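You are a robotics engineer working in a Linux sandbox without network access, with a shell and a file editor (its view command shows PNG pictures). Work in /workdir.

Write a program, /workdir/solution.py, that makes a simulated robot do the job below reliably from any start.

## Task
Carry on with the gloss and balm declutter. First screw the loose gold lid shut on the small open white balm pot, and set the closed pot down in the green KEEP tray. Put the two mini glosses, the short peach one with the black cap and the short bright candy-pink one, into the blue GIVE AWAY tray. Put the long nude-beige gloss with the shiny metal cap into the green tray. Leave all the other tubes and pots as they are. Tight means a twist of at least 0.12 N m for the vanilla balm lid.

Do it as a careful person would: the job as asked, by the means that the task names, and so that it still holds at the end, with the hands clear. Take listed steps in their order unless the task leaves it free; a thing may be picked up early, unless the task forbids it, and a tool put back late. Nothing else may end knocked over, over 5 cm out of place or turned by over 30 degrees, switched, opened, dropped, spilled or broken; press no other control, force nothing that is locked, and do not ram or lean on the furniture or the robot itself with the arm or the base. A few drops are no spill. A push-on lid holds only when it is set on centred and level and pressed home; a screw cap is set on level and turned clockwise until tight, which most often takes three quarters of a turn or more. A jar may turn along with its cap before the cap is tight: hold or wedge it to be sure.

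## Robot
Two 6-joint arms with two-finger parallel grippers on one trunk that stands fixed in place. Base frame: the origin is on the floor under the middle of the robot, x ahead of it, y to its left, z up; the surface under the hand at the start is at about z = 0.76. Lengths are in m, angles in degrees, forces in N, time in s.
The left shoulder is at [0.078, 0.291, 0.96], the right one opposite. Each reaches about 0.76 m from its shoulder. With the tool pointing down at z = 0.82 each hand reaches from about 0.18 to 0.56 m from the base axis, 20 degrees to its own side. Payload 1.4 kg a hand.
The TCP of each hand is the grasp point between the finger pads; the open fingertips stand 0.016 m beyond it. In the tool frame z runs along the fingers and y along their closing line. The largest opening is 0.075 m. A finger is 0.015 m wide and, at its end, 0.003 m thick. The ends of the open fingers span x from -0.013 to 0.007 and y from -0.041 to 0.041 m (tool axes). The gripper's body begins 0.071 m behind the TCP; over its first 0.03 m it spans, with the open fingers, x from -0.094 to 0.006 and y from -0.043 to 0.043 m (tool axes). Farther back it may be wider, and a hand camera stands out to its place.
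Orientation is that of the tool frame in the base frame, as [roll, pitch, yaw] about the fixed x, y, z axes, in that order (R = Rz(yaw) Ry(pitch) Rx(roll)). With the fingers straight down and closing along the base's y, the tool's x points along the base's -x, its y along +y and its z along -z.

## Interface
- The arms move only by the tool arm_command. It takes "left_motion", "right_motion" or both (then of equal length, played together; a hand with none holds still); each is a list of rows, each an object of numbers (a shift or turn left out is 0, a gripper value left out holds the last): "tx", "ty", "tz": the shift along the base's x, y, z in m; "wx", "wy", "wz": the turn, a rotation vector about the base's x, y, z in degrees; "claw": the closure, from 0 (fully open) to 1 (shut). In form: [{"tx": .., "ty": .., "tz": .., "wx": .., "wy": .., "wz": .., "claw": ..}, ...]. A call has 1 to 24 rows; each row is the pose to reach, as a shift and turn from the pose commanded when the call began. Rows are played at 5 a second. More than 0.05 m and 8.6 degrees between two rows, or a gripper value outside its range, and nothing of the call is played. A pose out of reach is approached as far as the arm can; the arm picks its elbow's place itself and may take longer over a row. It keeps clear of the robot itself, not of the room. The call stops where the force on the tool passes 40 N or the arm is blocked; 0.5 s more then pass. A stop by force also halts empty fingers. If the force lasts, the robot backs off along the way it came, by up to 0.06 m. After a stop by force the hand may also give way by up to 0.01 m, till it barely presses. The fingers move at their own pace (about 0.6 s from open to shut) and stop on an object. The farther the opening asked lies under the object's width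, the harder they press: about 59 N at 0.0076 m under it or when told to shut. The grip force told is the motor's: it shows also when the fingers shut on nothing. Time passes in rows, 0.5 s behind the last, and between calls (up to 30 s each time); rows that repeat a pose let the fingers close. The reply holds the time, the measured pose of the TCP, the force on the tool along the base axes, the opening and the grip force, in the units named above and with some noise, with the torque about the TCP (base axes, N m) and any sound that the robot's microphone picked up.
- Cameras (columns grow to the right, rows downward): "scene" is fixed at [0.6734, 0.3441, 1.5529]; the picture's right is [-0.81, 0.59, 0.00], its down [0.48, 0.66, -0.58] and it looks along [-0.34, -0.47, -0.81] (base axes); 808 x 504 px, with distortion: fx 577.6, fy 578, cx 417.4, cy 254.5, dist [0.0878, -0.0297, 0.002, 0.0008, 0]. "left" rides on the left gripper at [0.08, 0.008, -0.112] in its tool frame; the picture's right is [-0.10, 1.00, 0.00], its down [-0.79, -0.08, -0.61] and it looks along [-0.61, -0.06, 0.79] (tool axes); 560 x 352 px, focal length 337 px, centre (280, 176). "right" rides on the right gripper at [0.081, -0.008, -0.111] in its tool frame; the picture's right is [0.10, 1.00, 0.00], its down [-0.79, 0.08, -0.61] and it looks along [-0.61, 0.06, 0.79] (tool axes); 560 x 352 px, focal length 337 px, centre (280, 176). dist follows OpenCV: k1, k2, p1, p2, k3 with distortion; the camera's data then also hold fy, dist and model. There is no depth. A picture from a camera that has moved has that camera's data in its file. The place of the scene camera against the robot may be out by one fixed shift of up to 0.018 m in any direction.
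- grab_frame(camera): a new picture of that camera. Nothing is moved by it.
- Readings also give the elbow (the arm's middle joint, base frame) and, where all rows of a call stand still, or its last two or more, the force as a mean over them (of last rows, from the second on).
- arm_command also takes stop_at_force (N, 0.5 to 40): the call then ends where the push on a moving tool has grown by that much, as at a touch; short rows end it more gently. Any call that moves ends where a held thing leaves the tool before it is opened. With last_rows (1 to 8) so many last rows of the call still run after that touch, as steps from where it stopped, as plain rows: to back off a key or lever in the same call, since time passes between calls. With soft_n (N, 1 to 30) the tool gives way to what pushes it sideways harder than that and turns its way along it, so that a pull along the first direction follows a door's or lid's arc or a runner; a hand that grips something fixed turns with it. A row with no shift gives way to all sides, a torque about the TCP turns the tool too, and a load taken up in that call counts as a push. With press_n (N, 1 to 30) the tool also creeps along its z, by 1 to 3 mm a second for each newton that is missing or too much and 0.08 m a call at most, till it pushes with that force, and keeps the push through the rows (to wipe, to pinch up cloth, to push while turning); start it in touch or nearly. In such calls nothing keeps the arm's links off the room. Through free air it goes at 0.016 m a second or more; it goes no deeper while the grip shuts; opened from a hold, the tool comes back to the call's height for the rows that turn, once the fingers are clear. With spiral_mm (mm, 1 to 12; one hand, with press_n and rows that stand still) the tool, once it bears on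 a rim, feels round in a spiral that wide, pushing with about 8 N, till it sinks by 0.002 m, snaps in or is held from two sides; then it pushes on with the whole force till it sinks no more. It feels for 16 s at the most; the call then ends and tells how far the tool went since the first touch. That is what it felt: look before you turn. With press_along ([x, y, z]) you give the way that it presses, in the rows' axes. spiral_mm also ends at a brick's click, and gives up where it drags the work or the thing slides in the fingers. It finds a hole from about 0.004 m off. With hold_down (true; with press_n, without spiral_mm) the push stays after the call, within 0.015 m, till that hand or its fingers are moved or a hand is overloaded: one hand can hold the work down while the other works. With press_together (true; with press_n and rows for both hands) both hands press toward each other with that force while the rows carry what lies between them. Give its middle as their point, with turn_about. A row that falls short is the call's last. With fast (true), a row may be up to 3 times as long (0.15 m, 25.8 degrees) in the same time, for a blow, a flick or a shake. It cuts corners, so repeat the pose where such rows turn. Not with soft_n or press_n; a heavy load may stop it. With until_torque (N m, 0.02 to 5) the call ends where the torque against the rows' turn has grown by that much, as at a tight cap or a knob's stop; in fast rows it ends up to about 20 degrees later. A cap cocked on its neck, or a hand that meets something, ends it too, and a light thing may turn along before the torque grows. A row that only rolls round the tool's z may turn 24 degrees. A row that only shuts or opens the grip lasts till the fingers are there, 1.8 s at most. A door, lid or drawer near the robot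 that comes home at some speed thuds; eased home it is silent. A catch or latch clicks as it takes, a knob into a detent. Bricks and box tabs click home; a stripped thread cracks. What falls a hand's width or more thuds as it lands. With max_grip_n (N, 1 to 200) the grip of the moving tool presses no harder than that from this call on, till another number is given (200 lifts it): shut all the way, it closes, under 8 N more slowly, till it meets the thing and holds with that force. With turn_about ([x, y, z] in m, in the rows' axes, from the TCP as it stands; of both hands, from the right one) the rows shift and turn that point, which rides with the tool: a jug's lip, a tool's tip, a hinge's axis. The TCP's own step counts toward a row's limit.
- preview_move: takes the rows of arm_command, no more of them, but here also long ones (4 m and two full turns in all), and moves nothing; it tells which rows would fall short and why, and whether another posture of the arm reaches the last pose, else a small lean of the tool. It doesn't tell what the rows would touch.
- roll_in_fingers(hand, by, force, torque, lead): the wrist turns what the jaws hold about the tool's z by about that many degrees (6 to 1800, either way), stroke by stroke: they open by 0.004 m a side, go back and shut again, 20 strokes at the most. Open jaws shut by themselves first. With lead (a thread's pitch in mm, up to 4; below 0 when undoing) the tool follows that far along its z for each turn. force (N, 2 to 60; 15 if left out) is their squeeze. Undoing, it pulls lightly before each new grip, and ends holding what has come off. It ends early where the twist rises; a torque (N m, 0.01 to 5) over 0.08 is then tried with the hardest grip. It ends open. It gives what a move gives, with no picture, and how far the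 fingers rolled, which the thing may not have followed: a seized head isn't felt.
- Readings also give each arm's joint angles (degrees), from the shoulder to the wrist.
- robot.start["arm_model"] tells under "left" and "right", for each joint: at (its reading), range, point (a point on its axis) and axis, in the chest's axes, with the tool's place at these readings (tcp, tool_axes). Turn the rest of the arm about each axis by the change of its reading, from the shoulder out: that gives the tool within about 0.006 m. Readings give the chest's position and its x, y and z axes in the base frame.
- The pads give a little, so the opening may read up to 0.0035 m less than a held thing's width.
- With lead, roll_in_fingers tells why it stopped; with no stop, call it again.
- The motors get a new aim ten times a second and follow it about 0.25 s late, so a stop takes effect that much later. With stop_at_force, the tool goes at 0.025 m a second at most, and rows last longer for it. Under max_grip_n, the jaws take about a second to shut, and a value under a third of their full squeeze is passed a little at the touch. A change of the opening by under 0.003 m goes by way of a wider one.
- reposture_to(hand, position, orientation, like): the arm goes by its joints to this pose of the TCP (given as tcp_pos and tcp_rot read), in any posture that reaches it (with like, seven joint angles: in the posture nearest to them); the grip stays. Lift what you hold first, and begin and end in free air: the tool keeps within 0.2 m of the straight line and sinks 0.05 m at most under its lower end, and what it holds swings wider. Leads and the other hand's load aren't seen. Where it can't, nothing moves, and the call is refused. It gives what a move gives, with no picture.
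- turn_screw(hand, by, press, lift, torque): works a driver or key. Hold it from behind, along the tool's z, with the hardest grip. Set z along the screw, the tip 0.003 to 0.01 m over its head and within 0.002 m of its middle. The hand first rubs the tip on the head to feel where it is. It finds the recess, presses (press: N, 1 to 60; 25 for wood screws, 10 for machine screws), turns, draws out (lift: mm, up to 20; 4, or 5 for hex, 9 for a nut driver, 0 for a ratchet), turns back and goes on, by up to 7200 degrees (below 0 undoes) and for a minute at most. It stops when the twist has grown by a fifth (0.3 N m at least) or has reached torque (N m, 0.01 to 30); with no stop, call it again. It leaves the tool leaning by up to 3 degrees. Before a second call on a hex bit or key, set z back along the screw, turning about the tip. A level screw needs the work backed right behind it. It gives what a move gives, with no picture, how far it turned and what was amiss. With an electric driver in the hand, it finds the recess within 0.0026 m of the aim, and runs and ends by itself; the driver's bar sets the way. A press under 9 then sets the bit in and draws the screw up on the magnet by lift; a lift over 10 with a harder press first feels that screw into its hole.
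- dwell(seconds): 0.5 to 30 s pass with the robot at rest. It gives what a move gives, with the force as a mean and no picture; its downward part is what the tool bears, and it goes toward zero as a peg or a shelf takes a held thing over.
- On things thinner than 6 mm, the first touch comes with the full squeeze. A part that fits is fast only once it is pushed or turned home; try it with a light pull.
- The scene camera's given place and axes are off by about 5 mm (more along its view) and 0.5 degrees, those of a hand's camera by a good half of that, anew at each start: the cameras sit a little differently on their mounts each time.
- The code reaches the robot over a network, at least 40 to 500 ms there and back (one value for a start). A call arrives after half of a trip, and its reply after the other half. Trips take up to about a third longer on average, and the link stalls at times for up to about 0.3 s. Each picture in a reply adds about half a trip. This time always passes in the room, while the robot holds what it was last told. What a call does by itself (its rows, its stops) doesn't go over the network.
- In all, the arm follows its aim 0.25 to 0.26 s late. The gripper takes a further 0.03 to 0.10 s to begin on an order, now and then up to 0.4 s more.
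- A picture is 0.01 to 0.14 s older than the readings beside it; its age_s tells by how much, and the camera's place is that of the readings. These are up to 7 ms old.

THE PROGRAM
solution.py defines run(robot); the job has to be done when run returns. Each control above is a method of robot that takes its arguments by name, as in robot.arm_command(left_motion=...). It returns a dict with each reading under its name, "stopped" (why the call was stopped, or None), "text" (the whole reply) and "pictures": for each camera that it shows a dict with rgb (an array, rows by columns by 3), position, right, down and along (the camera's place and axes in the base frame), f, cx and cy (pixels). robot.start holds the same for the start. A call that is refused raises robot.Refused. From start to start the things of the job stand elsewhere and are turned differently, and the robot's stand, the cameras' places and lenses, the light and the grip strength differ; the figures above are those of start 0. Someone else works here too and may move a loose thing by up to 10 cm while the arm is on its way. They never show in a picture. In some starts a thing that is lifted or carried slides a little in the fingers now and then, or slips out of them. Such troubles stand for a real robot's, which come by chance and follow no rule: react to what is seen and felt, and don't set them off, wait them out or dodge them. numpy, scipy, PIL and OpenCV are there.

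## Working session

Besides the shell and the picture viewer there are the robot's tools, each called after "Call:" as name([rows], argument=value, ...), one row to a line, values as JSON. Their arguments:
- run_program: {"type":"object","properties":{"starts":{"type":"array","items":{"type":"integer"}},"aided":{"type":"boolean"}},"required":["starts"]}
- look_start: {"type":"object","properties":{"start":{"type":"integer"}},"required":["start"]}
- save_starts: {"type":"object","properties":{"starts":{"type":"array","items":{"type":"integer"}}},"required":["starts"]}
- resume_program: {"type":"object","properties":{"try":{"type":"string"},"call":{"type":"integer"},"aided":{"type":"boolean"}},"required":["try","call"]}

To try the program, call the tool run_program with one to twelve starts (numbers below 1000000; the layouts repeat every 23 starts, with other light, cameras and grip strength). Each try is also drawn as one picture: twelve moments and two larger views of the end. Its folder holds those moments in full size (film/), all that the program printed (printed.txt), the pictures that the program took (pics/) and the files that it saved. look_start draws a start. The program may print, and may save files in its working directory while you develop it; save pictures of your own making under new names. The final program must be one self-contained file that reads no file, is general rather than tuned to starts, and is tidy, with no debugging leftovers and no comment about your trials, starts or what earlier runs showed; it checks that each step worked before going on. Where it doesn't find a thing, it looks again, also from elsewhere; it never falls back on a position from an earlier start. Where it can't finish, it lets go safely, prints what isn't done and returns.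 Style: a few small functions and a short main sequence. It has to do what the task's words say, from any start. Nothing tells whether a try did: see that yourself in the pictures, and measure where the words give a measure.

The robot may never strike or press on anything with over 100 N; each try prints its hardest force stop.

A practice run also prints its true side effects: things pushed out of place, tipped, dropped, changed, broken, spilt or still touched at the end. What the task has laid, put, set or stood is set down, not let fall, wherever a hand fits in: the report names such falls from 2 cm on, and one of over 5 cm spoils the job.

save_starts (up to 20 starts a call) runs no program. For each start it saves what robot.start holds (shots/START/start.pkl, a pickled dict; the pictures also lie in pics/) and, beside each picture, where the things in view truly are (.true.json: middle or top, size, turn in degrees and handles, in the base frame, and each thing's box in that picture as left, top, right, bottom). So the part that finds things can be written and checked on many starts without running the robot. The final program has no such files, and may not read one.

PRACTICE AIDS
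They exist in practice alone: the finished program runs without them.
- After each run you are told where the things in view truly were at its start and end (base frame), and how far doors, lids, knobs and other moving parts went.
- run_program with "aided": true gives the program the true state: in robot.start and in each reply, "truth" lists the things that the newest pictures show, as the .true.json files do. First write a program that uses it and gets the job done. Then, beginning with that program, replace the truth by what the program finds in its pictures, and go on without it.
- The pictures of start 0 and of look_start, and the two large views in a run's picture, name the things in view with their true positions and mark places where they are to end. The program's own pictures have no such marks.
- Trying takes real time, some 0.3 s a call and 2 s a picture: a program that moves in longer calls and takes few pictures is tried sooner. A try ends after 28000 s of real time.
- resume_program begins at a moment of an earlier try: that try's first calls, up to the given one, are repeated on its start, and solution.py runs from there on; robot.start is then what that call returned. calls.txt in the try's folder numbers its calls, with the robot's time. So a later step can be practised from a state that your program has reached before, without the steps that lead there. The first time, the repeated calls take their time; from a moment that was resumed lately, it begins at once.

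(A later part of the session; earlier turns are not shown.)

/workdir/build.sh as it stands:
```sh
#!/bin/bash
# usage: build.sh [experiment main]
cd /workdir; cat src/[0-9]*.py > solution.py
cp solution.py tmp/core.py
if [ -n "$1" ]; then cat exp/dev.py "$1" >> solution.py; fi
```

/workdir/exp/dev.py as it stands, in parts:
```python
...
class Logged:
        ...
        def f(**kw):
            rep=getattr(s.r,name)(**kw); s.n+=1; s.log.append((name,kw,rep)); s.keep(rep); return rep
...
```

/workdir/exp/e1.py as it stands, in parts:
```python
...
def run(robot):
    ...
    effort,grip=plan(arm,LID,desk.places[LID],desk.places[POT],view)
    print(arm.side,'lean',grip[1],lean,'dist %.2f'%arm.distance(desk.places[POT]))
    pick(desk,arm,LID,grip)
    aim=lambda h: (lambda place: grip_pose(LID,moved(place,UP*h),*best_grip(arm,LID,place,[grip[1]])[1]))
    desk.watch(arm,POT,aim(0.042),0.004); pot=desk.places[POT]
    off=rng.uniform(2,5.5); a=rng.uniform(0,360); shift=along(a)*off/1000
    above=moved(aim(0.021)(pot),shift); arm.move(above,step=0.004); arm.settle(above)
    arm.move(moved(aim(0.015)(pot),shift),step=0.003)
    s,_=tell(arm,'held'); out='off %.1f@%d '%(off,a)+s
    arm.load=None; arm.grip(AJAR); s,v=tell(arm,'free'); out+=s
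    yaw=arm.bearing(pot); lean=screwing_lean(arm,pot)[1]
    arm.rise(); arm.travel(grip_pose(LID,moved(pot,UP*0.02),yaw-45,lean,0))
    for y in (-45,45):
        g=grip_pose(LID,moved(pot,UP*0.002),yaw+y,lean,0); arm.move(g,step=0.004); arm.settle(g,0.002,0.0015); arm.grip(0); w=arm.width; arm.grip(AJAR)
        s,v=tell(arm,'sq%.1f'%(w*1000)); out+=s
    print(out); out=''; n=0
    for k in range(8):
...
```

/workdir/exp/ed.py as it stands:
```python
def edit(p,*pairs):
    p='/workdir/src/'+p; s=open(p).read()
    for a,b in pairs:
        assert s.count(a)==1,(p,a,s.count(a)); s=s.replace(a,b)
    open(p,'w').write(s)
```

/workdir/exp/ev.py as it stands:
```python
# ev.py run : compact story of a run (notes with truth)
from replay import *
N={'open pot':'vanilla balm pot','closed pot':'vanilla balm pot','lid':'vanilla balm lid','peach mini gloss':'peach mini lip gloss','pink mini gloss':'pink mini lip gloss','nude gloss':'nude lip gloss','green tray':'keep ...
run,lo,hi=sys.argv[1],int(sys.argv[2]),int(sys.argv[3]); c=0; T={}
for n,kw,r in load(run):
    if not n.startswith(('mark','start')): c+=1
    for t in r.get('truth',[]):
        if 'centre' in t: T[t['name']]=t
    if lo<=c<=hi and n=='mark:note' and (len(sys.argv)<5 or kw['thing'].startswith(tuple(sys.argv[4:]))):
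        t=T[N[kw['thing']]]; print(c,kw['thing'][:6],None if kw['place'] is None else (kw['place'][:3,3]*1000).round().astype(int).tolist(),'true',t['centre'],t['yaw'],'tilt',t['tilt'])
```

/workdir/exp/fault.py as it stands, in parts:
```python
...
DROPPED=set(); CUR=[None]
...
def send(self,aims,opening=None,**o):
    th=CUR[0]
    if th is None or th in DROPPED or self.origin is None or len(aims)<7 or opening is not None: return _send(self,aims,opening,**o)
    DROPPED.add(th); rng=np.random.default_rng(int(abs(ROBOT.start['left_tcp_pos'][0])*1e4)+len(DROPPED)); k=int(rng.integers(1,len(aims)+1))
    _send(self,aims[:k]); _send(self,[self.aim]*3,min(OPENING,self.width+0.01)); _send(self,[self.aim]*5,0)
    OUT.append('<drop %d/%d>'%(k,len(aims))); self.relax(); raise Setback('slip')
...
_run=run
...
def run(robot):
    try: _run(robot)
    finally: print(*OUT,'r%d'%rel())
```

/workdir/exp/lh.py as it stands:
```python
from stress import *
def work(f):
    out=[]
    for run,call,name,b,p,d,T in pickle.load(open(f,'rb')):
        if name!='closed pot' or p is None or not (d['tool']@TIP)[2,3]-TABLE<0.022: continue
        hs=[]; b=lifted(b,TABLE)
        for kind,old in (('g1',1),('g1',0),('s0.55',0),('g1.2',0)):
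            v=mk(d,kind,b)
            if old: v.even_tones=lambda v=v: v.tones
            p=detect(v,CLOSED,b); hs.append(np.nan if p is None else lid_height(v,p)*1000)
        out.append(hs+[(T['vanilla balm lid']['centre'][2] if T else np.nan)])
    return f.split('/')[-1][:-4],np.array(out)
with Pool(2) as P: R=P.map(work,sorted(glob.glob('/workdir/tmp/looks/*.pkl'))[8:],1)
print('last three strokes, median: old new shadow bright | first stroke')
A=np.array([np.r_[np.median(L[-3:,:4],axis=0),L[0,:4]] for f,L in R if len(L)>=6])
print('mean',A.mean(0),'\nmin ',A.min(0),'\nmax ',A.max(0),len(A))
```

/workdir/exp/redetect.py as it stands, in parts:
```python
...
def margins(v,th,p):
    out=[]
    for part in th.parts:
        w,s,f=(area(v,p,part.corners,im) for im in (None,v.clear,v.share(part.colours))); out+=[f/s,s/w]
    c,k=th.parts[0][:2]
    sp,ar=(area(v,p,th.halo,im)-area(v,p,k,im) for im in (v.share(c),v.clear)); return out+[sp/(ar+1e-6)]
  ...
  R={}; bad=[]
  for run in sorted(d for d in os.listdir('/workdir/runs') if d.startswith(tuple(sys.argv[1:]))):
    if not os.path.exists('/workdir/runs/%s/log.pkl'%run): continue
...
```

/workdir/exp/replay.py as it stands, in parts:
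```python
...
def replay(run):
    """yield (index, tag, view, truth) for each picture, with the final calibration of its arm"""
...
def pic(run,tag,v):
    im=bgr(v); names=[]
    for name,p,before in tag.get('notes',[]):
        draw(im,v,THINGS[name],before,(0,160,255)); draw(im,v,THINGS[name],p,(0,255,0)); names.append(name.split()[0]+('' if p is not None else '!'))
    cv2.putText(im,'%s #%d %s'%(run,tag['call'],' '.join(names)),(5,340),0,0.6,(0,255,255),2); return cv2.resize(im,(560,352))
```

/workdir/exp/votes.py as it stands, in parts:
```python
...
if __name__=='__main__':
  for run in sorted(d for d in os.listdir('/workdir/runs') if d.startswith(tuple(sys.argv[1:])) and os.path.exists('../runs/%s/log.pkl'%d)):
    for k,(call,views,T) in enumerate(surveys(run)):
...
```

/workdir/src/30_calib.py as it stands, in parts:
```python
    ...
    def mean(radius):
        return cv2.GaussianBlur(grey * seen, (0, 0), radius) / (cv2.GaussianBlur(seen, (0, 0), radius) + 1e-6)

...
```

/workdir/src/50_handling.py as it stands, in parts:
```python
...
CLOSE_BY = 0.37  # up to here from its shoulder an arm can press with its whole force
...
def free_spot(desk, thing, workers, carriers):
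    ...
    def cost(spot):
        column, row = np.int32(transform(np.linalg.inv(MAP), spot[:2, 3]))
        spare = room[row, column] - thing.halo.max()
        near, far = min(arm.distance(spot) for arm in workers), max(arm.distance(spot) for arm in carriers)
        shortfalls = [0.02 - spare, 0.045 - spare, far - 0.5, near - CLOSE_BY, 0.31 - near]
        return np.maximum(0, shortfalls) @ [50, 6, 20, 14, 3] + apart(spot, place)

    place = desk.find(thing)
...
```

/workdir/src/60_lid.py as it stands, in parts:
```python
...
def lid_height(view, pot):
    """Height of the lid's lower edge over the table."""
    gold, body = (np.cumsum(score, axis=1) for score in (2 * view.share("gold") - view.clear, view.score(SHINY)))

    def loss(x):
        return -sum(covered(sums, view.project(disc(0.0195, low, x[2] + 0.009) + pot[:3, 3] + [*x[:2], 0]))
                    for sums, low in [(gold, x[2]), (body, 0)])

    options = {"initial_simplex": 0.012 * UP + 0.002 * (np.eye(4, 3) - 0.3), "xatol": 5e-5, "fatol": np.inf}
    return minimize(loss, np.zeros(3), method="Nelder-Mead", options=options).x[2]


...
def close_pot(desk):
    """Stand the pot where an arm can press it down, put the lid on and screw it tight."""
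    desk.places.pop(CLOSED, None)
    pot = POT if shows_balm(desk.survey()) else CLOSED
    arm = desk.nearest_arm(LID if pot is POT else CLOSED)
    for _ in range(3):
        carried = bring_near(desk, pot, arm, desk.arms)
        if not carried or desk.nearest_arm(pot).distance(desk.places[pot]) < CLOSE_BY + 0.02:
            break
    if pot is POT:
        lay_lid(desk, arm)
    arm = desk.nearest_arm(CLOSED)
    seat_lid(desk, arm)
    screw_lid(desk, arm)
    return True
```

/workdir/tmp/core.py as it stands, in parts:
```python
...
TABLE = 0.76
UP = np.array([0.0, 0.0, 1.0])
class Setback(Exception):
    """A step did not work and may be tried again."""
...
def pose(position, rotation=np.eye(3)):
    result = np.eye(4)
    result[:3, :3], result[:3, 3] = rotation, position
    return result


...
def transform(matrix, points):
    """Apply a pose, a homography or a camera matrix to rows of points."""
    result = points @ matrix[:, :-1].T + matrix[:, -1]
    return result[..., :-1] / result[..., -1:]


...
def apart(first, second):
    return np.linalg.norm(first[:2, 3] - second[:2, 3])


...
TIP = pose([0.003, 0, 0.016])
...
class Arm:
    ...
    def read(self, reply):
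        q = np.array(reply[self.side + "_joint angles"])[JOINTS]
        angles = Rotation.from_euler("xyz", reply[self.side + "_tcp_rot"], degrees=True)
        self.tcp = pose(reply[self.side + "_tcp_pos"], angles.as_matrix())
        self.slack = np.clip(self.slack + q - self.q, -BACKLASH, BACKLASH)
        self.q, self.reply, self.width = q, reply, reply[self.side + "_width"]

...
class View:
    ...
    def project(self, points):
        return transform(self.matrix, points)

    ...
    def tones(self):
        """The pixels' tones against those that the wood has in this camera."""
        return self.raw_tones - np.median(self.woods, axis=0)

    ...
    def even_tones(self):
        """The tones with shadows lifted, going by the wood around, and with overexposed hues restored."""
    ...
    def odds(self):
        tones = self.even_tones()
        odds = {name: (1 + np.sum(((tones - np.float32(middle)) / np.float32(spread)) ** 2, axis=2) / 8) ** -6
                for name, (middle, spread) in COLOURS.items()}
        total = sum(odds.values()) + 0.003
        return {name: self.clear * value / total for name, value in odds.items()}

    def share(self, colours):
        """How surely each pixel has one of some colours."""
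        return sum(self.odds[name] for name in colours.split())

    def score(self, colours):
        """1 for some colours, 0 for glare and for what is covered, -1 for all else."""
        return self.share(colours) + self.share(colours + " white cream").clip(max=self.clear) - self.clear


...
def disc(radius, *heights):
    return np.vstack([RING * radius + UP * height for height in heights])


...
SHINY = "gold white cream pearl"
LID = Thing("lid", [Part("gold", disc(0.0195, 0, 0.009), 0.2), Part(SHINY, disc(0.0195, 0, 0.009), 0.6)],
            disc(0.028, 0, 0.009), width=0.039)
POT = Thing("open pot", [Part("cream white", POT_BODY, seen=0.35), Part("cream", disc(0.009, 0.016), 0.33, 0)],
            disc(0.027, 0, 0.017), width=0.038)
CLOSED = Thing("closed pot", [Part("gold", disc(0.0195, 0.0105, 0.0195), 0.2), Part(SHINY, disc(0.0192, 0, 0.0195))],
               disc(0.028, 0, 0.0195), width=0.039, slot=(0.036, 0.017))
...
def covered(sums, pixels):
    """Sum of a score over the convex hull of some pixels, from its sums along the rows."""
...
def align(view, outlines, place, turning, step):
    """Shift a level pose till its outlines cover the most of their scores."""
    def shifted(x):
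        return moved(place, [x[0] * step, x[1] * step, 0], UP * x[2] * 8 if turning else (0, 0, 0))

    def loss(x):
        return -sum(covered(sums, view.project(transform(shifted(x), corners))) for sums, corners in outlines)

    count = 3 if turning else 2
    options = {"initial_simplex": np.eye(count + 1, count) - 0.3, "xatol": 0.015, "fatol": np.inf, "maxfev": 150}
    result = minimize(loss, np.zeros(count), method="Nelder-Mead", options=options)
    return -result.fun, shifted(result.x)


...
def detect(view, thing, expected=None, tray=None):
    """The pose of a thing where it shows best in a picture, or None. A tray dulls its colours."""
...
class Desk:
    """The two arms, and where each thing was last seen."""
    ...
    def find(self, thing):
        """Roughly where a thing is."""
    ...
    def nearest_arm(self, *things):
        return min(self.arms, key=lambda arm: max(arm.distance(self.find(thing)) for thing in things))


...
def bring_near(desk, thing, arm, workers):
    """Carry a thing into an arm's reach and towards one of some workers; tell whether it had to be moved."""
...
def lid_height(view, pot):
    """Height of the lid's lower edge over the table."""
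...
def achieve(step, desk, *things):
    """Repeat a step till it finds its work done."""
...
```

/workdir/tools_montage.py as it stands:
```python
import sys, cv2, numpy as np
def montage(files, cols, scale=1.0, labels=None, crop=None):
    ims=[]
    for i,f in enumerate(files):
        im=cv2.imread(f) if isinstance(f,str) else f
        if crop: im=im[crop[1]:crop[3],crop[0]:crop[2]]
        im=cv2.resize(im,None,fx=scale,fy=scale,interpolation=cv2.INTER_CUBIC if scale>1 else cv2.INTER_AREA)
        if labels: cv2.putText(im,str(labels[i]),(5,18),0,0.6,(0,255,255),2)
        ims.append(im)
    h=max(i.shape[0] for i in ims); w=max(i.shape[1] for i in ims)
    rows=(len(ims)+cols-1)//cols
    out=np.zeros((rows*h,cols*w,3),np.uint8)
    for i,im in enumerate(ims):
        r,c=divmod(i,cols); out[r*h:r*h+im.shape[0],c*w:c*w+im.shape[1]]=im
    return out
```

View /workdir/tmp/m.png

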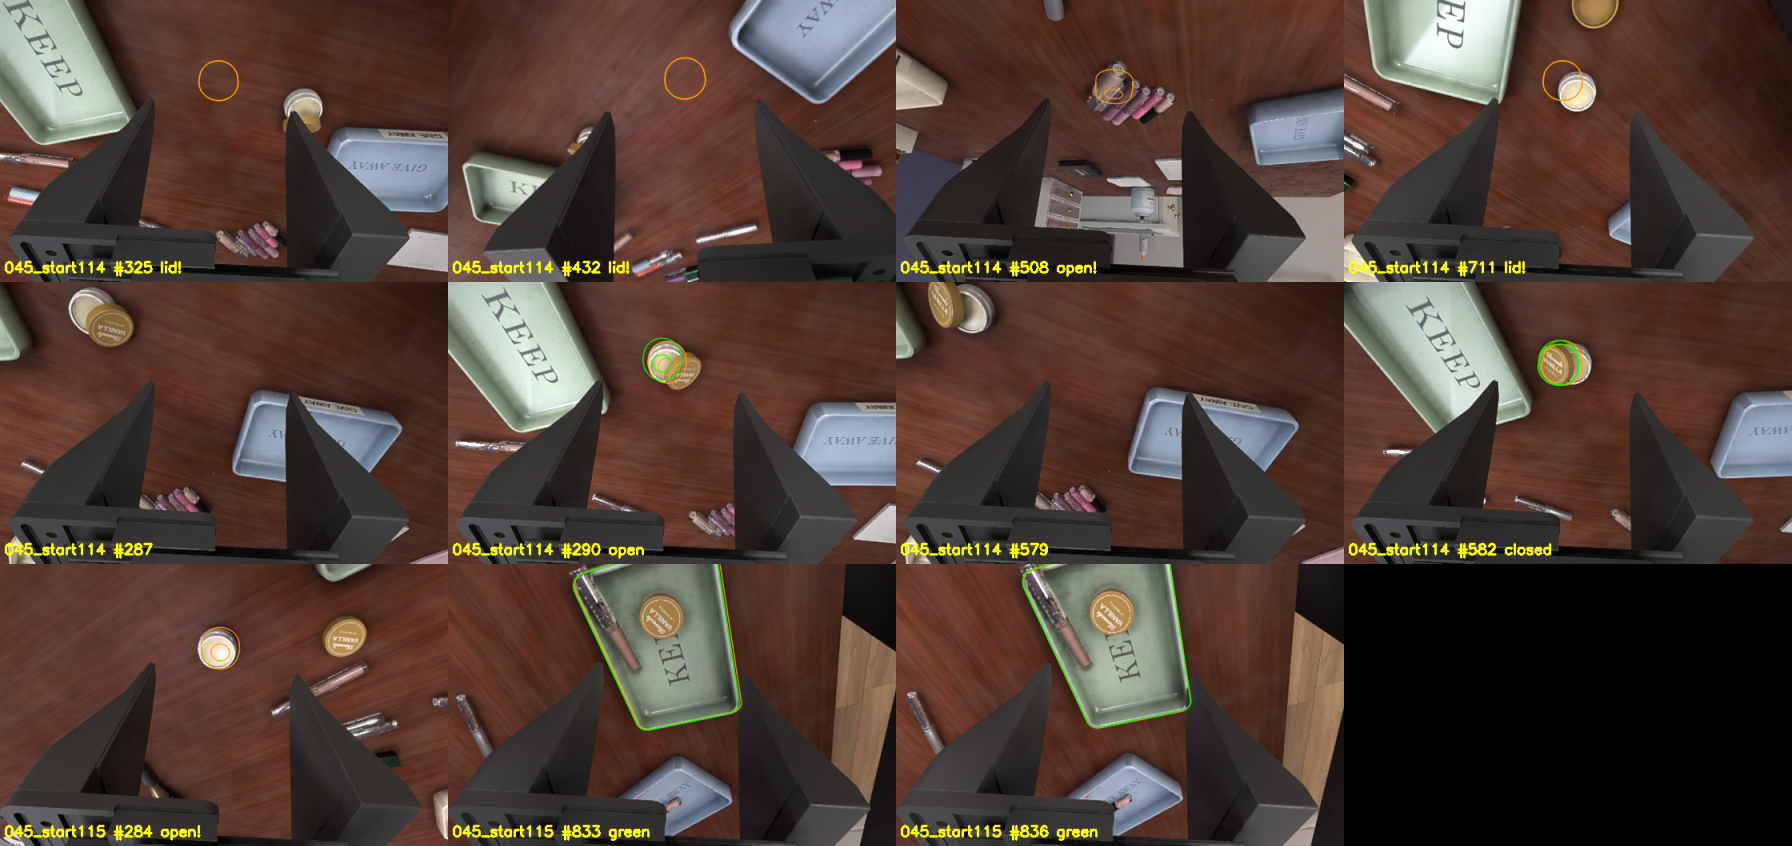

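```bash
cd /workdir/exp && python3 - <<'EOF'
from ed import edit
edit('60_lid.py',('''    arm = desk.nearest_arm(LID if pot is POT else CLOSED)
''','''    arm = desk.nearest_arm(LID if pot is POT else CLOSED)
    if pot is POT and apart(desk.find(LID), desk.find(POT)) < LID.width:
        bring_near(desk, LID, arm, desk.arms)
        raise Setback("the lid was leaning on the pot")
'''))
s=open('fault.py').read()
open('fault_lid.py','w').write(s.replace("if th is None or th in DROPPED","if th is not LID or th in DROPPED").replace("k=int(rng.integers(1,len(aims)+1))","k=len(aims)").replace("    try: _run(robot)","    try: print(achieve(close_pot,Desk(robot)))"))
EOF
cd .. && ./build.sh exp/fault_lid.py
```

```text
(no output)
```

Call:
run_program(starts=[114,116,117,118], aided=true)

```text
start 114: the program ran to its end; ended at 1099 s after 609 calls; force stops 0; side effects: none; picture: runs/046_start114/film.png
truly, at the start (base frame, m): vanilla balm pot middle [0.395, -0.008, 0.768], turned 69.0 degrees; keep tray top [0.335, -0.191, 0.764], turned 28.0 degrees; peach mini lip gloss middle [0.54, 0.113, 0.767], turned -39.0 degrees; give away tray middle [0.377, 0.207, 0.774], turned -78.0 degrees; pink mini lip gloss middle [0.551, 0.103, 0.766], turned -39.0 degrees; nude lip gloss middle [0.479, -0.215, 0.767], turned -174.0 degrees; keep tray middle [0.335, -0.191, 0.774], turned 28.0 degrees; vanilla balm lid middle [0.47, -0.09, 0.764], turned -90.0 degrees; nude lip gloss wand middle [0.481, -0.234, 0.767], turned -174.0 degrees; clear lip gloss middle [0.554, -0.202, 0.767], turned 176.0 degrees; slim cherry lipstick middle [0.57, -0.096, 0.766], turned -22.0 degrees; clear lip gloss wand middle [0.553, -0.221, 0.767], turned 176.0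 degrees; coral lip gloss wand middle [0.569, -0.214, 0.767], turned -4.0 degrees; coral lip gloss middle [0.567, -0.232, 0.767], turned -4.0 degrees; slim cherry lipstick cap middle [0.588, -0.051, 0.766], turned -22.0 degrees; peach mini lip gloss wand middle [0.55, 0.125, 0.767], turned -39.0 degrees
truly, at the end (base frame, m): vanilla balm pot middle [0.325, -0.054, 0.768], turned 55.0 degrees; peach mini lip gloss middle [0.54, 0.113, 0.767], turned -39.0 degrees; give away tray middle [0.377, 0.207, 0.774], turned -78.0 degrees; pink mini lip gloss middle [0.551, 0.103, 0.766], turned -39.0 degrees; nude lip gloss middle [0.479, -0.215, 0.767], turned -174.0 degrees; keep tray middle [0.335, -0.191, 0.774], turned 28.0 degrees; vanilla balm lid middle [0.338, -0.043, 0.775], turned -151.0 degrees; slim cherry lipstick middle [0.57, -0.096, 0.766], turned -22.0 degrees; slim cherry lipstick cap middle [0.588, -0.051, 0.766], turned -22.0 degrees; pearl lip oil middle [0.586, 0.058, 0.769], turned -40.0 degrees; plum lip gloss middle [0.577, 0.089, 0.767], turned -40.0 degrees; coral lip gloss wand middle [0.569, -0.214, 0.767], turned -4.0 degrees; dusty rose lip gloss middle [0.569, 0.103, 0.767], turned -40.0 degrees; clear lip gloss middle [0.554, -0.202, 0.767], turned 176.0 degrees; slim lilac lip gloss middle [0.591, 0.086, 0.765], turned -41.0 degrees; pearl lip oil wand middle [0.594, 0.068, 0.769], turned -40.0 degrees
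Trying again: slip
Trying again: the lid was leaning on the pot
Trying again: the lid was leaning on the pot
Trying again: the lid was leaning on the pot
Trying again: the lid was leaning on the pot
Trying again: the lid was leaning on the pot
Trying again: the lid was leaning on the pot
Trying again: the lid was leaning on the pot
False
[73 open r 0] [97 lid r 0] <drop 18/18> [119 !] [188 !] [256 !] [323 !] [396 !] [465 !] [536 !] [604 !] r206

start 116: the program ran to its end; ended at 628 s after 343 calls; force stops 0; side effects: none; picture: runs/046_start116/film.png
truly, at the start (base frame, m): vanilla balm pot middle [0.512, 0.024, 0.768], turned 26.0 degrees; keep tray top [0.367, -0.081, 0.764], turned 145.0 degrees; peach mini lip gloss middle [0.59, 0.113, 0.767], turned -39.0 degrees; give away tray middle [0.368, 0.193, 0.774], turned 72.0 degrees; pink mini lip gloss middle [0.601, 0.103, 0.766], turned -39.0 degrees; nude lip gloss middle [0.529, -0.215, 0.767], turned -174.0 degrees; keep tray middle [0.367, -0.081, 0.774], turned 145.0 degrees; vanilla balm lid middle [0.52, -0.09, 0.764], turned -90.0 degrees; nude lip gloss wand middle [0.531, -0.234, 0.767], turned -174.0 degrees; peach mini lip gloss wand middle [0.6, 0.125, 0.767], turned -39.0 degrees; pink mini lip gloss wand middle [0.609, 0.113, 0.766], turned -39.0 degrees; dusty rose lip gloss middle [0.619, 0.103, 0.767], turned -40.0 degrees; clear lip gloss middle [0.604, -0.202, 0.767], turned 176.0 degrees; plum lip gloss middle [0.627, 0.089, 0.767], turned -40.0 degrees; clear lip gloss wand middle [0.603, -0.221, 0.767], turned 176.0 degrees; pearl lip oil middle [0.636, 0.058, 0.769], turned -40.0 degrees
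truly, at the end (base frame, m): vanilla balm pot middle [0.417, -0.288, 0.768], turned 61.0 degrees; keep tray top [0.367, -0.081, 0.764], turned 145.0 degrees; peach mini lip gloss middle [0.59, 0.113, 0.767], turned -39.0 degrees; give away tray middle [0.368, 0.193, 0.774], turned 72.0 degrees; pink mini lip gloss middle [0.601, 0.103, 0.766], turned -39.0 degrees; nude lip gloss middle [0.529, -0.215, 0.767], turned -174.0 degrees; keep tray middle [0.367, -0.081, 0.774], turned 145.0 degrees; vanilla balm lid middle [0.417, -0.288, 0.775], turned -92.0 degrees; nude lip gloss wand middle [0.531, -0.234, 0.767], turned -174.0 degrees; clear lip gloss wand middle [0.603, -0.221, 0.767], turned 176.0 degrees; coral lip gloss middle [0.617, -0.232, 0.767], turned -4.0 degrees; clear lip gloss middle [0.604, -0.202, 0.767], turned 176.0 degrees; coral lip gloss wand middle [0.619, -0.214, 0.767], turned -4.0 degrees; orchid shimmer lip gloss middle [0.675, -0.221, 0.771], turned -14.0 degrees; makeup brush middle [0.56, -0.49, 0.776], turned -10.0 degrees; slim cherry lipstick middle [0.62, -0.096, 0.766], turned -22.0 degrees
Trying again: slip
True
[71 open r 24] [97 lid r 0] <drop 15/15> [120 !] [190 open r 0] [218 lid r 0] w37.3 w37.6 r153 r261 r8 r116 T0.23 r153 T0.32 r153 T0.35 r153

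start 117: the program ran to its end; ended at 1655 s after 801 calls; force stops 0; side effects: none; picture: runs/046_start117/film.png
truly, at the start (base frame, m): vanilla balm pot middle [0.521, -0.005, 0.768], turned 75.0 degrees; keep tray top [0.422, -0.151, 0.764], turned 133.0 degrees; peach mini lip gloss middle [0.64, 0.113, 0.767], turned -39.0 degrees; give away tray middle [0.364, 0.206, 0.774], turned 159.0 degrees; pink mini lip gloss middle [0.651, 0.103, 0.766], turned -39.0 degrees; nude lip gloss middle [0.579, -0.215, 0.767], turned -174.0 degrees; keep tray middle [0.422, -0.151, 0.774], turned 133.0 degrees; vanilla balm lid middle [0.57, -0.09, 0.764], turned -90.0 degrees; nude lip gloss wand middle [0.581, -0.234, 0.767], turned -174.0 degrees; peach mini lip gloss wand middle [0.65, 0.125, 0.767], turned -39.0 degrees; pink mini lip gloss wand middle [0.659, 0.113, 0.766], turned -39.0 degrees; dusty rose lip gloss middle [0.669, 0.103, 0.767], turned -40.0 degrees; clear lip gloss middle [0.654, -0.202, 0.767], turned 176.0 degrees; clear lip gloss wand middle [0.653, -0.221, 0.767], turned 176.0 degrees
truly, at the end (base frame, m): vanilla balm pot middle [0.342, 0.044, 0.768], turned -47.0 degrees; keep tray top [0.422, -0.151, 0.764], turned 133.0 degrees; peach mini lip gloss middle [0.64, 0.113, 0.767], turned -39.0 degrees; give away tray middle [0.364, 0.206, 0.774], turned 159.0 degrees; pink mini lip gloss middle [0.651, 0.103, 0.766], turned -39.0 degrees; nude lip gloss middle [0.579, -0.215, 0.767], turned -174.0 degrees; keep tray middle [0.422, -0.151, 0.774], turned 133.0 degrees; vanilla balm lid middle [0.341, 0.046, 0.781], turned 80.0 degrees; peach mini lip gloss wand middle [0.65, 0.125, 0.767], turned -39.0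 degrees; dusty rose lip gloss middle [0.669, 0.103, 0.767], turned -40.0 degrees; pink mini lip gloss wand middle [0.659, 0.113, 0.766], turned -39.0 degrees; plum lip gloss middle [0.677, 0.088, 0.767], turned -40.0 degrees; pearl lip oil middle [0.686, 0.058, 0.769], turned -40.0 degrees; slim lilac lip gloss middle [0.691, 0.086, 0.765], turned -41.0 degrees; slim cherry lipstick middle [0.67, -0.096, 0.766], turned -22.0 degrees; slim cherry lipstick cap middle [0.688, -0.051, 0.766], turned -22.0 degrees
Trying again: slip
Trying again: the lid was leaning on the pot
Trying again: the lid does not sit well in the fingers
Trying again: the lid does not sit well in the fingers
Trying again: the lid does not sit on the pot
True
[71 open r 20] [94 lid r 20] <drop 13/13> [113 !] [183 lid l 0] [206 !] [279 open l 0] [307 lid l 0] [330 !] [407 open l 0] [431 lid l 0] [456 !] [536 lid l 0] w37.2 w37.4 r122 r132 r142 [621 !] [691 closed l 0] w37.0 w37.3 r151 r162 r172 r182 T0.23 r198 T0.24 r213 T0.28 r233

start 118: the program ran to its end; ended at 763 s after 461 calls; force stops 0; side effects: none; picture: runs/046_start118/film.png
truly, at the start (base frame, m): vanilla balm pot middle [0.459, -0.032, 0.768], turned 163.0 degrees; keep tray top [0.277, -0.16, 0.764], turned -73.0 degrees; peach mini lip gloss middle [0.59, 0.113, 0.767], turned -39.0 degrees; give away tray middle [0.341, 0.133, 0.774], turned -39.0 degrees; pink mini lip gloss middle [0.601, 0.103, 0.766], turned -39.0 degrees; nude lip gloss middle [0.529, -0.215, 0.767], turned -174.0 degrees; keep tray middle [0.277, -0.16, 0.774], turned -73.0 degrees; vanilla balm lid middle [0.52, -0.09, 0.764], turned -90.0 degrees; nude lip gloss wand middle [0.531, -0.234, 0.767], turned -174.0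 degrees; clear lip gloss middle [0.604, -0.202, 0.767], turned 176.0 degrees; clear lip gloss wand middle [0.603, -0.221, 0.767], turned 176.0 degrees; coral lip gloss wand middle [0.619, -0.214, 0.767], turned -4.0 degrees; slim cherry lipstick middle [0.62, -0.096, 0.766], turned -22.0 degrees; coral lip gloss middle [0.617, -0.232, 0.767], turned -4.0 degrees; slim cherry lipstick cap middle [0.638, -0.051, 0.766], turned -22.0 degrees; peach mini lip gloss wand middle [0.6, 0.125, 0.767], turned -39.0 degrees
truly, at the end (base frame, m): vanilla balm pot middle [0.402, -0.137, 0.768], turned -151.0 degrees; peach mini lip gloss middle [0.59, 0.113, 0.767], turned -39.0 degrees; give away tray middle [0.341, 0.133, 0.774], turned -39.0 degrees; pink mini lip gloss middle [0.601, 0.103, 0.766], turned -39.0 degrees; nude lip gloss middle [0.529, -0.215, 0.767], turned -174.0 degrees; keep tray middle [0.277, -0.16, 0.774], turned -73.0 degrees; vanilla balm lid middle [0.402, -0.137, 0.775], turned -98.0 degrees; nude lip gloss wand middle [0.531, -0.234, 0.767], turned -174.0 degrees; clear lip gloss middle [0.604, -0.202, 0.767], turned 176.0 degrees; slim cherry lipstick middle [0.62, -0.096, 0.766], turned -22.0 degrees; coral lip gloss wand middle [0.619, -0.214, 0.767], turned -4.0 degrees; clear lip gloss wand middle [0.603, -0.221, 0.767], turned 176.0 degrees; coral lip gloss middle [0.617, -0.232, 0.767], turned -4.0 degrees; slim cherry lipstick cap middle [0.638, -0.051, 0.766], turned -22.0 degrees; orchid shimmer lip gloss middle [0.675, -0.221, 0.771], turned -14.0 degrees; orchid shimmer lip gloss wand middle [0.679, -0.207, 0.771], turned -14.0 degrees
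Trying again: slip
Trying again: the lid was leaning on the pot
True
[73 open r 8] [104 lid r 0] <drop 23/23> [128 !] [204 lid r 0] [231 !] [307 open r 0] [338 lid r 0] w38.0 w37.8 r308 r55 r163 r269 T0.28 r307 T0.31 r307 T0.27 r307
```

```bash
cd /workdir/exp && python3 ev.py 046_start117 110 700 lid | cut -c1-110 | awk 'NR%2==1'; python3 - <<'EOF'
from replay import *
ims=[]
for i,tag,v,T in replay('046_start117'):
    c=tag['call']
    if c>720 and tag['camera']!='scene' and (v.tool@TIP)[2,3]-TABLE<0.022:
        p=detect(v,CLOSED,pose([*(v.tool@TIP)[:2,3],TABLE])); print(c,'h %.1f'%(1000*lid_height(v,p)),T['vanilla balm lid']['tilt'],end='; ')
        if c>780: ims.append(pic('117',dict(tag,notes=[]),v))
    if 183<=c<=191 or 326<=c<=331 or 452<=c<=456: ims.append(pic('117',tag,v))
cv2.imwrite('/workdir/tmp/m.png',montage(ims[:9],3,0.8))
EOF
```

```text
179 lid [346, 71, 760] true [0.365, 0.072, 0.775] -61.0 tilt 37
187 lid [357, 75, 760] true [0.365, 0.072, 0.775] -61.0 tilt 37
206 lid [340, 100, 760] true [0.301, 0.088, 0.764] -60.0 tilt 180
307 lid [297, 91, 760] true [0.301, 0.088, 0.764] -60.0 tilt 180
314 lid [295, 93, 760] true [0.301, 0.088, 0.764] -60.0 tilt 180
431 lid [296, 92, 760] true [0.301, 0.089, 0.764] -59.0 tilt 180
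438 lid [294, 94, 760] true [0.301, 0.089, 0.764] -59.0 tilt 180
536 lid [294, 95, 760] true [0.298, 0.091, 0.764] -59.0 tilt 180
543 lid [292, 95, 760] true [0.298, 0.091, 0.764] -59.0 tilt 180
726 h 16.4 180; 740 h 8.1 180; 751 h 15.9 180; 763 h 8.0 180; 778 h 7.8 180; 792 h 7.0 180; 
```

View /workdir/tmp/m.png

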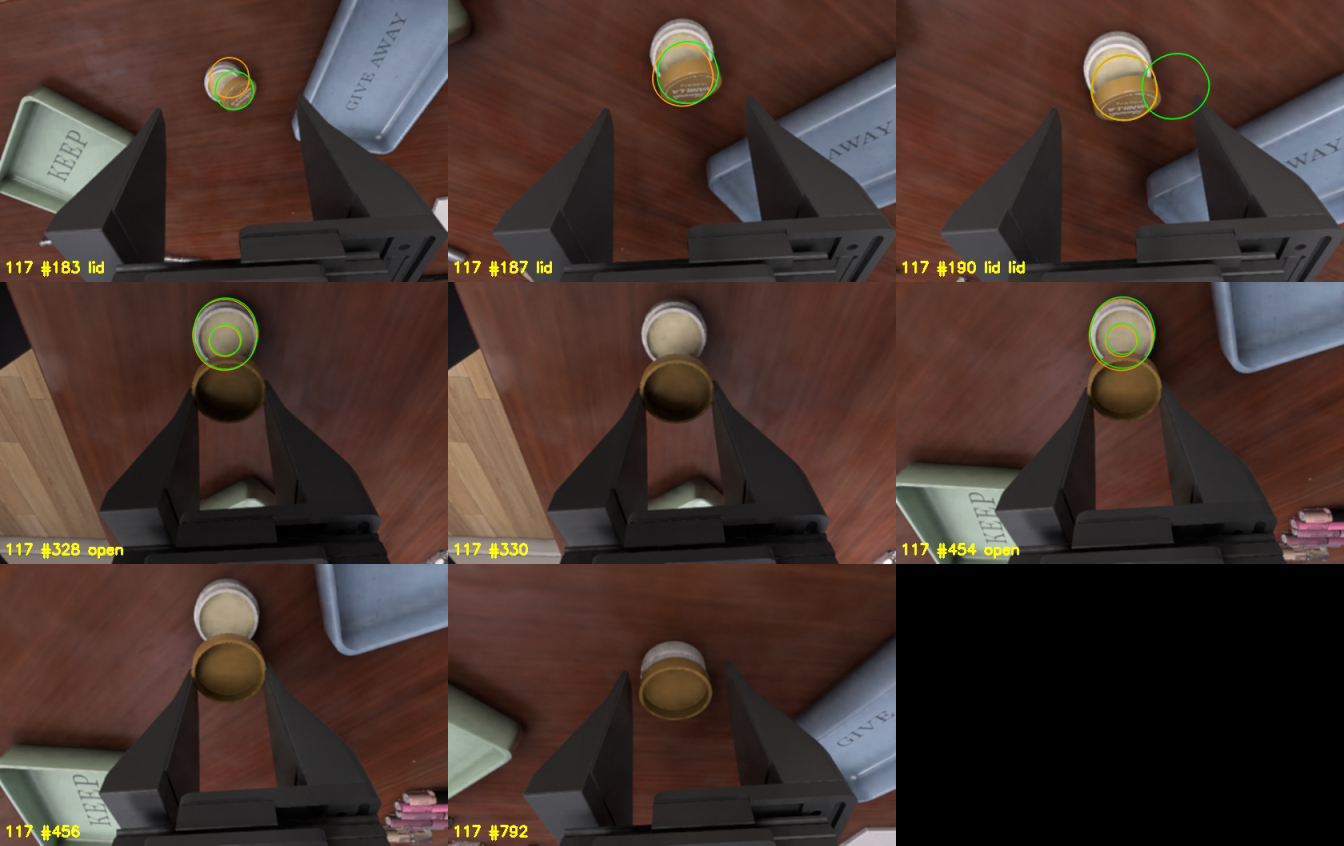

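```bash
cd /workdir/exp && python3 trace.py 046_start117 190 207 | grep -v dwell | cut -c1-210 | awk 'NR<3||NR>7'; python3 trace.py 046_start117 207 215 | grep PIC | head -1 | cut -c1-200; python3 - <<'EOF'
from replay import *
for i,tag,v,T in replay('046_start117'):
    c=tag['call']
    if c>720 and tag['camera']!='scene' and (v.tool@TIP)[2,3]-TABLE<0.022:
        pot=detect(v,CLOSED,pose([*(v.tool@TIP)[:2,3],TABLE]))
        gold, body = (np.cumsum(score, axis=1) for score in (2 * v.share("gold") - v.clear, v.score(SHINY)))
        def loss(x): return -sum(covered(sums, v.project(disc(0.0195, low, x[2] + 0.009) + pot[:3, 3] + [*x[:2], 0])) for sums, low in [(gold, x[2]), (body, 0)])
        o=[]
        for h in (0.009,0.012,0.017):
            r=minimize(loss,np.zeros(3),method='Nelder-Mead',options={"initial_simplex": h * UP + 0.002 * (np.eye(4, 3) - 0.3), "xatol": 5e-5, "fatol": np.inf}); o.append('%.1f:%.0f'%(r.x[2]*1000,r.fun))
        print(c,*o)
EOF
```

```text
190 PIC left [('pot', [0.354, 0.06, 0.768], 94.0, 0), ('lid', [0.365, 0.072, 0.775], -61.0, 37)]
     note lid [357.1, 74.5, 0.0]
197 l arm_c 4 [356.9, 75.0, 2.2, 38.0, -0.1, 0.1] el100 w57.0 [-3.4, 2.4, 1.6] 
199 l arm_c 5 [357.2, 74.6, 2.0, 38.0, -0.1, 0.1] el100 w37.8 [-1.8, 1.9, 1.8] 
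200 l arm_c 8 [356.5, 74.0, 43.6, 37.9, -0.1, 0.1] el98 w37.8 [-0.7, -0.9, -0.7] 
201 l arm_c 9 [338.8, 100.4, 43.9, 9.4, -0.3, 0.1] el100 w37.8 [5.3, -2.9, -1.6] 
202 l arm_c 7 [339.2, 100.2, 18.4, 9.4, -0.1, -0.0] el102 w37.8 [0.9, -0.1, 6.0] 
203 l arm_c 4 [339.6, 100.4, 18.1, 9.5, -0.1, -0.0] el102 w37.8 [1.7, -0.5, 8.8] 
204 l arm_c 4 [339.6, 100.1, 17.3, 9.4, 0.1, -0.2] el102 w37.8 [1.9, 0.6, 9.7] 
205 l arm_c 5 [340.5, 99.1, 18.6, 9.5, 0.2, -0.4] el102 w49.9 [1.9, -1.0, 0.8] 
206 l arm_c 6 [345.4, 98.4, 39.2, 9.4, 1.2, -0.4] el101 w49.9 [1.5, -1.1, -1.6] 
     note lid [340.0, 100.0, 0.0]
213 PIC left [('pot', [0.355, 0.059, 0.768], 95.0, 0), ('lid', [0.301, 0.088, 0.764], -60.0, 180)]
726 8.2:-7268 16.4:-8220 16.5:-8220
740 8.1:-7135 8.1:-7135 16.2:-8031
751 7.6:-7219 15.9:-8125 15.9:-8124
763 8.0:-7257 8.0:-7257 16.5:-8178
778 7.8:-7217 7.8:-7217 16.5:-8053
792 7.0:-6697 7.0:-6697 15.5:-7323
```

```bash
cd /workdir/exp && python3 - <<'EOF'
from ed import edit
edit('60_lid.py',('''    options = {"initial_simplex": 0.012 * UP + 0.002 * (np.eye(4, 3) - 0.3), "xatol": 5e-5, "fatol": np.inf}
    return minimize(loss, np.zeros(3), method="Nelder-Mead", options=options).x[2]
''','''    def fit(height):
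        options = {"initial_simplex": height * UP + 0.002 * (np.eye(4, 3) - 0.3), "xatol": 5e-5, "fatol": np.inf}
        return minimize(loss, np.zeros(3), method="Nelder-Mead", options=options).x

    return min(fit(0.012), fit(0.017), key=loss)[2]
'''))
edit('50_handling.py',('''        shortfalls = [0.02 - spare, 0.045 - spare, far - 0.5, near - CLOSE_BY, 0.31 - near]
        return np.maximum(0, shortfalls) @ [50, 6, 20, 14, 3] + apart(spot, place)
''','''        clearance = min((apart(spot, desk.places[other]) for other in desk.places if other is not thing), default=1)
        shortfalls = [0.02 - spare, 0.045 - spare, 0.065 - clearance, far - 0.5, near - CLOSE_BY, 0.31 - near]
        return np.maximum(0, shortfalls) @ [50, 6, 50, 20, 14, 3] + apart(spot, place)
'''))
EOF
cd .. && ./build.sh && cd exp && OMP_NUM_THREADS=1 python3 lh.py; cd .. && ./build.sh exp/fault_lid.py
```

```text
last three strokes, median: old new shadow bright | first stroke
mean [ 9.31  9.54  9.52  9.52 11.84 12.07 12.07 12.05] 
min  [ 8.54  8.74  8.69  8.69 11.07 11.24 11.24 11.19] 
max  [ 9.92 10.11 10.1  10.1  12.63 12.73 12.78 12.75] 37
```

Call:
run_program(starts=[114,117], aided=true)

```text
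start 114: the program ran to its end; ended at 991 s after 524 calls; force stops 0; side effects: none; picture: runs/047_start114/film.png
truly, at the start (base frame, m): vanilla balm pot middle [0.395, -0.008, 0.768], turned 69.0 degrees; keep tray top [0.335, -0.191, 0.764], turned 28.0 degrees; peach mini lip gloss middle [0.54, 0.113, 0.767], turned -39.0 degrees; give away tray middle [0.377, 0.207, 0.774], turned -78.0 degrees; pink mini lip gloss middle [0.551, 0.103, 0.766], turned -39.0 degrees; nude lip gloss middle [0.479, -0.215, 0.767], turned -174.0 degrees; keep tray middle [0.335, -0.191, 0.774], turned 28.0 degrees; vanilla balm lid middle [0.47, -0.09, 0.764], turned -90.0 degrees; nude lip gloss wand middle [0.481, -0.234, 0.767], turned -174.0 degrees; clear lip gloss middle [0.554, -0.202, 0.767], turned 176.0 degrees; slim cherry lipstick middle [0.57, -0.096, 0.766], turned -22.0 degrees; clear lip gloss wand middle [0.553, -0.221, 0.767], turned 176.0 degrees; coral lip gloss wand middle [0.569, -0.214, 0.767], turned -4.0 degrees; coral lip gloss middle [0.567, -0.232, 0.767], turned -4.0 degrees; slim cherry lipstick cap middle [0.588, -0.051, 0.766], turned -22.0 degrees; peach mini lip gloss wand middle [0.55, 0.125, 0.767], turned -39.0 degrees
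truly, at the end (base frame, m): vanilla balm pot middle [0.327, -0.062, 0.768], turned 123.0 degrees; keep tray top [0.335, -0.191, 0.764], turned 28.0 degrees; peach mini lip gloss middle [0.54, 0.113, 0.767], turned -39.0 degrees; give away tray middle [0.377, 0.207, 0.774], turned -78.0 degrees; pink mini lip gloss middle [0.551, 0.103, 0.766], turned -39.0 degrees; nude lip gloss middle [0.479, -0.215, 0.767], turned -174.0 degrees; keep tray middle [0.335, -0.191, 0.774], turned 28.0 degrees; vanilla balm lid middle [0.327, -0.062, 0.775], turned -33.0 degrees; slim cherry lipstick middle [0.57, -0.096, 0.766], turned -22.0 degrees; nude lip gloss wand middle [0.481, -0.234, 0.767], turned -174.0 degrees; slim cherry lipstick cap middle [0.588, -0.051, 0.766], turned -22.0 degrees; clear lip gloss middle [0.554, -0.202, 0.767], turned 176.0 degrees; coral lip gloss wand middle [0.569, -0.214, 0.767], turned -4.0 degrees; pearl lip oil middle [0.586, 0.058, 0.769], turned -40.0 degrees; clear lip gloss wand middle [0.553, -0.221, 0.767], turned 176.0 degrees; plum lip gloss middle [0.577, 0.089, 0.767], turned -40.0 degrees
Trying again: slip
Trying again: the lid was leaning on the pot
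Trying again: the lid does not sit well in the fingers
True
[70 open r 0] [93 lid r 0] <drop 18/18> [114 !] [189 lid r 0] [215 !] [286 lid l 0] [314 !] [391 lid l 0] w37.5 w37.8 r156 r264 r11 r119 T0.27 r157 T0.29 r156 T0.32 r156

start 117: the program ran to its end; ended at 1075 s after 513 calls; force stops 0; side effects: none; picture: runs/047_start117/film.png
truly, at the start (base frame, m): vanilla balm pot middle [0.521, -0.005, 0.768], turned 75.0 degrees; keep tray top [0.422, -0.151, 0.764], turned 133.0 degrees; peach mini lip gloss middle [0.64, 0.113, 0.767], turned -39.0 degrees; give away tray middle [0.364, 0.206, 0.774], turned 159.0 degrees; pink mini lip gloss middle [0.651, 0.103, 0.766], turned -39.0 degrees; nude lip gloss middle [0.579, -0.215, 0.767], turned -174.0 degrees; keep tray middle [0.422, -0.151, 0.774], turned 133.0 degrees; vanilla balm lid middle [0.57, -0.09, 0.764], turned -90.0 degrees; nude lip gloss wand middle [0.581, -0.234, 0.767], turned -174.0 degrees; peach mini lip gloss wand middle [0.65, 0.125, 0.767], turned -39.0 degrees; pink mini lip gloss wand middle [0.659, 0.113, 0.766], turned -39.0 degrees; dusty rose lip gloss middle [0.669, 0.103, 0.767], turned -40.0 degrees; clear lip gloss middle [0.654, -0.202, 0.767], turned 176.0 degrees; clear lip gloss wand middle [0.653, -0.221, 0.767], turned 176.0 degrees
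truly, at the end (base frame, m): vanilla balm pot middle [0.354, 0.042, 0.768], turned 162.0 degrees; keep tray top [0.422, -0.151, 0.764], turned 133.0 degrees; peach mini lip gloss middle [0.64, 0.113, 0.767], turned -39.0 degrees; give away tray middle [0.364, 0.206, 0.774], turned 159.0 degrees; pink mini lip gloss middle [0.651, 0.103, 0.766], turned -39.0 degrees; nude lip gloss middle [0.579, -0.215, 0.767], turned -174.0 degrees; keep tray middle [0.422, -0.151, 0.774], turned 133.0 degrees; vanilla balm lid middle [0.354, 0.042, 0.775], turned -34.0 degrees; peach mini lip gloss wand middle [0.65, 0.125, 0.767], turned -39.0 degrees; dusty rose lip gloss middle [0.669, 0.103, 0.767], turned -40.0 degrees; pink mini lip gloss wand middle [0.659, 0.113, 0.766], turned -39.0 degrees; plum lip gloss middle [0.677, 0.088, 0.767], turned -40.0 degrees; pearl lip oil middle [0.686, 0.058, 0.769], turned -40.0 degrees; slim lilac lip gloss middle [0.691, 0.086, 0.765], turned -41.0 degrees; slim cherry lipstick middle [0.67, -0.096, 0.766], turned -22.0 degrees; slim cherry lipstick cap middle [0.688, -0.051, 0.766], turned -22.0 degrees
Trying again: slip
Trying again: the lid was leaning on the pot
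Trying again: the lid does not sit well in the fingers
True
[71 open r 20] [103 lid r 20] <drop 13/13> [121 !] [195 lid l 0] [216 !] [288 lid l 0] [311 !] [390 lid l 0] w37.6 w37.3 r195 r303 r50 r158 T0.20 r196 T0.26 r195 T0.26 r196
```

```bash
cd /workdir/exp && python3 - <<'EOF'
from redetect import *
ims=[]
for run,cs in (('047_start114',(312,314)),('047_start117',(309,311))):
    for i,tag,v,T in replay(run):
        if cs[0]<=tag['call']<=cs[1]:
            ims.append(pic(run,tag,v))
            if tag['call']==cs[1]:
                tip=v.tool@TIP; e=pose(tip[:3,3]-UP*0.0025); q=detect(v,LID,e)
                outl=[(np.cumsum(v.score(part.colours),axis=1),part.corners) for part in LID.parts]
                s,r=align(v,outl,e,(),0.006); print(run,q is not None,np.array(margins(v,LID,r)),'off %.1f'%(1000*apart(r,e)),T['vanilla balm lid']['tilt'])
                m=np.zeros(v.rgb.shape[:2],np.uint8); cv2.fillConvexPoly(m,cv2.convexHull(np.int32(v.project(transform(e,LID.parts[0].corners)))),1)
                print('  ',{c:round(float(o[m>0].mean()),2) for c,o in v.odds.items() if o[m>0].mean()>0.05},np.median(v.tones[m>0],axis=0),np.median(v.even_tones()[m>0],axis=0))
cv2.imwrite('/workdir/tmp/m.png',montage(ims[:4],2,0.8))
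EOF
```

```text
047_start114 True [0.51 1.   0.76 1.   0.14] off 16.6 0
   {'wood': 0.09, 'gold': 0.61} [-0.23  0.26 -0.03] [-0.23  0.26  0.11]
047_start117 True [0.51 1.   0.81 1.   0.12] off 14.7 1
   {'wood': 0.09, 'gold': 0.64} [-0.25  0.21  0.17] [-0.25  0.21  0.17]
```

View /workdir/tmp/m.png

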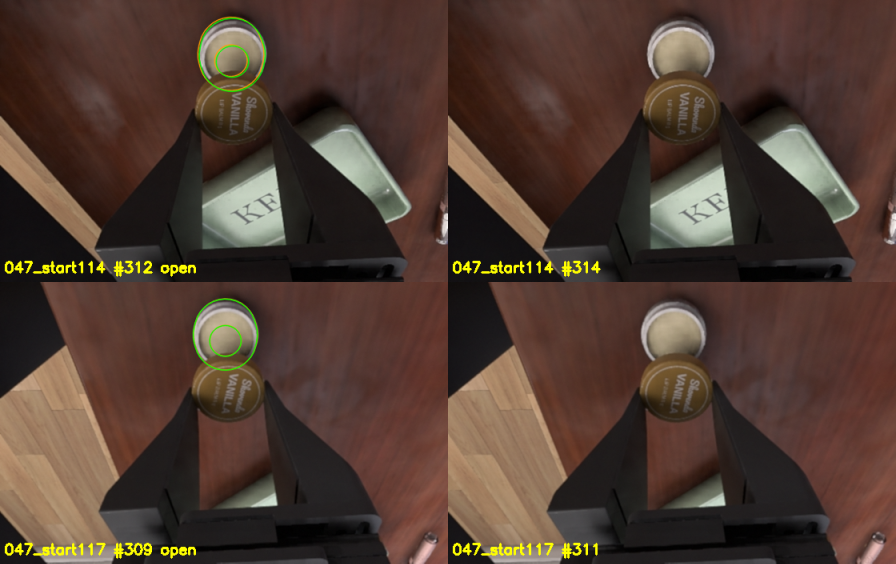

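```bash
cd /workdir/exp && cat > inhand2.py <<'EOF'
from redetect import *
from multiprocessing import Pool
def work(run):
    o=[]
    for i,tag,v,T in replay(run):
        if tag['camera']!='scene' and tag.get('load') is None and 0.036<v.width<0.039 and 'load' in tag:
            tip=v.tool@TIP; e=pose(tip[:3,3]-UP*0.003); q=detect(v,LID,e)
            if q is None: o.append('%s none'%run[9:]); continue
            d=(q-e)[:2,3]*1000; x=-tip[:2,0]/np.linalg.norm(tip[:2,0])
            o.append('%s%s:%.1f(%.2f)'%(run[9:],tag['camera'][0],d@x,margins(v,LID,q)[0]))
    return o
runs=sorted(d for d in os.listdir('/workdir/runs') if d.startswith(tuple(sys.argv[1:])) and os.path.exists('../runs/%s/log.pkl'%d))
with Pool(2) as P: print(*sum(P.map(work,runs,1),[]))
EOF
cd .. && ./build.sh && cd exp && OMP_NUM_THREADS=1 python3 inhand2.py 038 039 040 042 044 047
```

```text
20r:2.4(0.83) 22r:0.5(0.85) 23r:0.2(0.82) 26r:1.3(0.87) 15r:-0.6(0.79) 19r:0.3(0.82) 27l:-1.1(0.80) 29l:-4.3(0.78) 31l:-0.3(0.77) 33r:1.1(0.85) 48r:-0.9(0.82) 53r:1.5(0.85) 55r:-1.1(0.84) 57r:-3.6(0.84) 62l:-1.3(0.84) 63r:-0.8(0.84) 64r:-3.2(0.84) 67r:-2.6(0.85) 100l:-3.9(0.83) 101r:-0.6(0.82) 102r:-0.4(0.81) 103r:-2.7(0.83) 104l:-2.9(0.80) 105r:-1.2(0.84) 106r:0.5(0.85) 107r:-0.7(0.79) 108l:0.5(0.77) 109r:1.8(0.85) 110r:0.0(0.81) 111r:-2.7(0.83) 112r:-2.2(0.85) 113r:0.7(0.85) 114l:-16.0(0.51) 114l:-0.1(0.81) 117l:-14.3(0.51) 117l:-0.0(0.80)
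```

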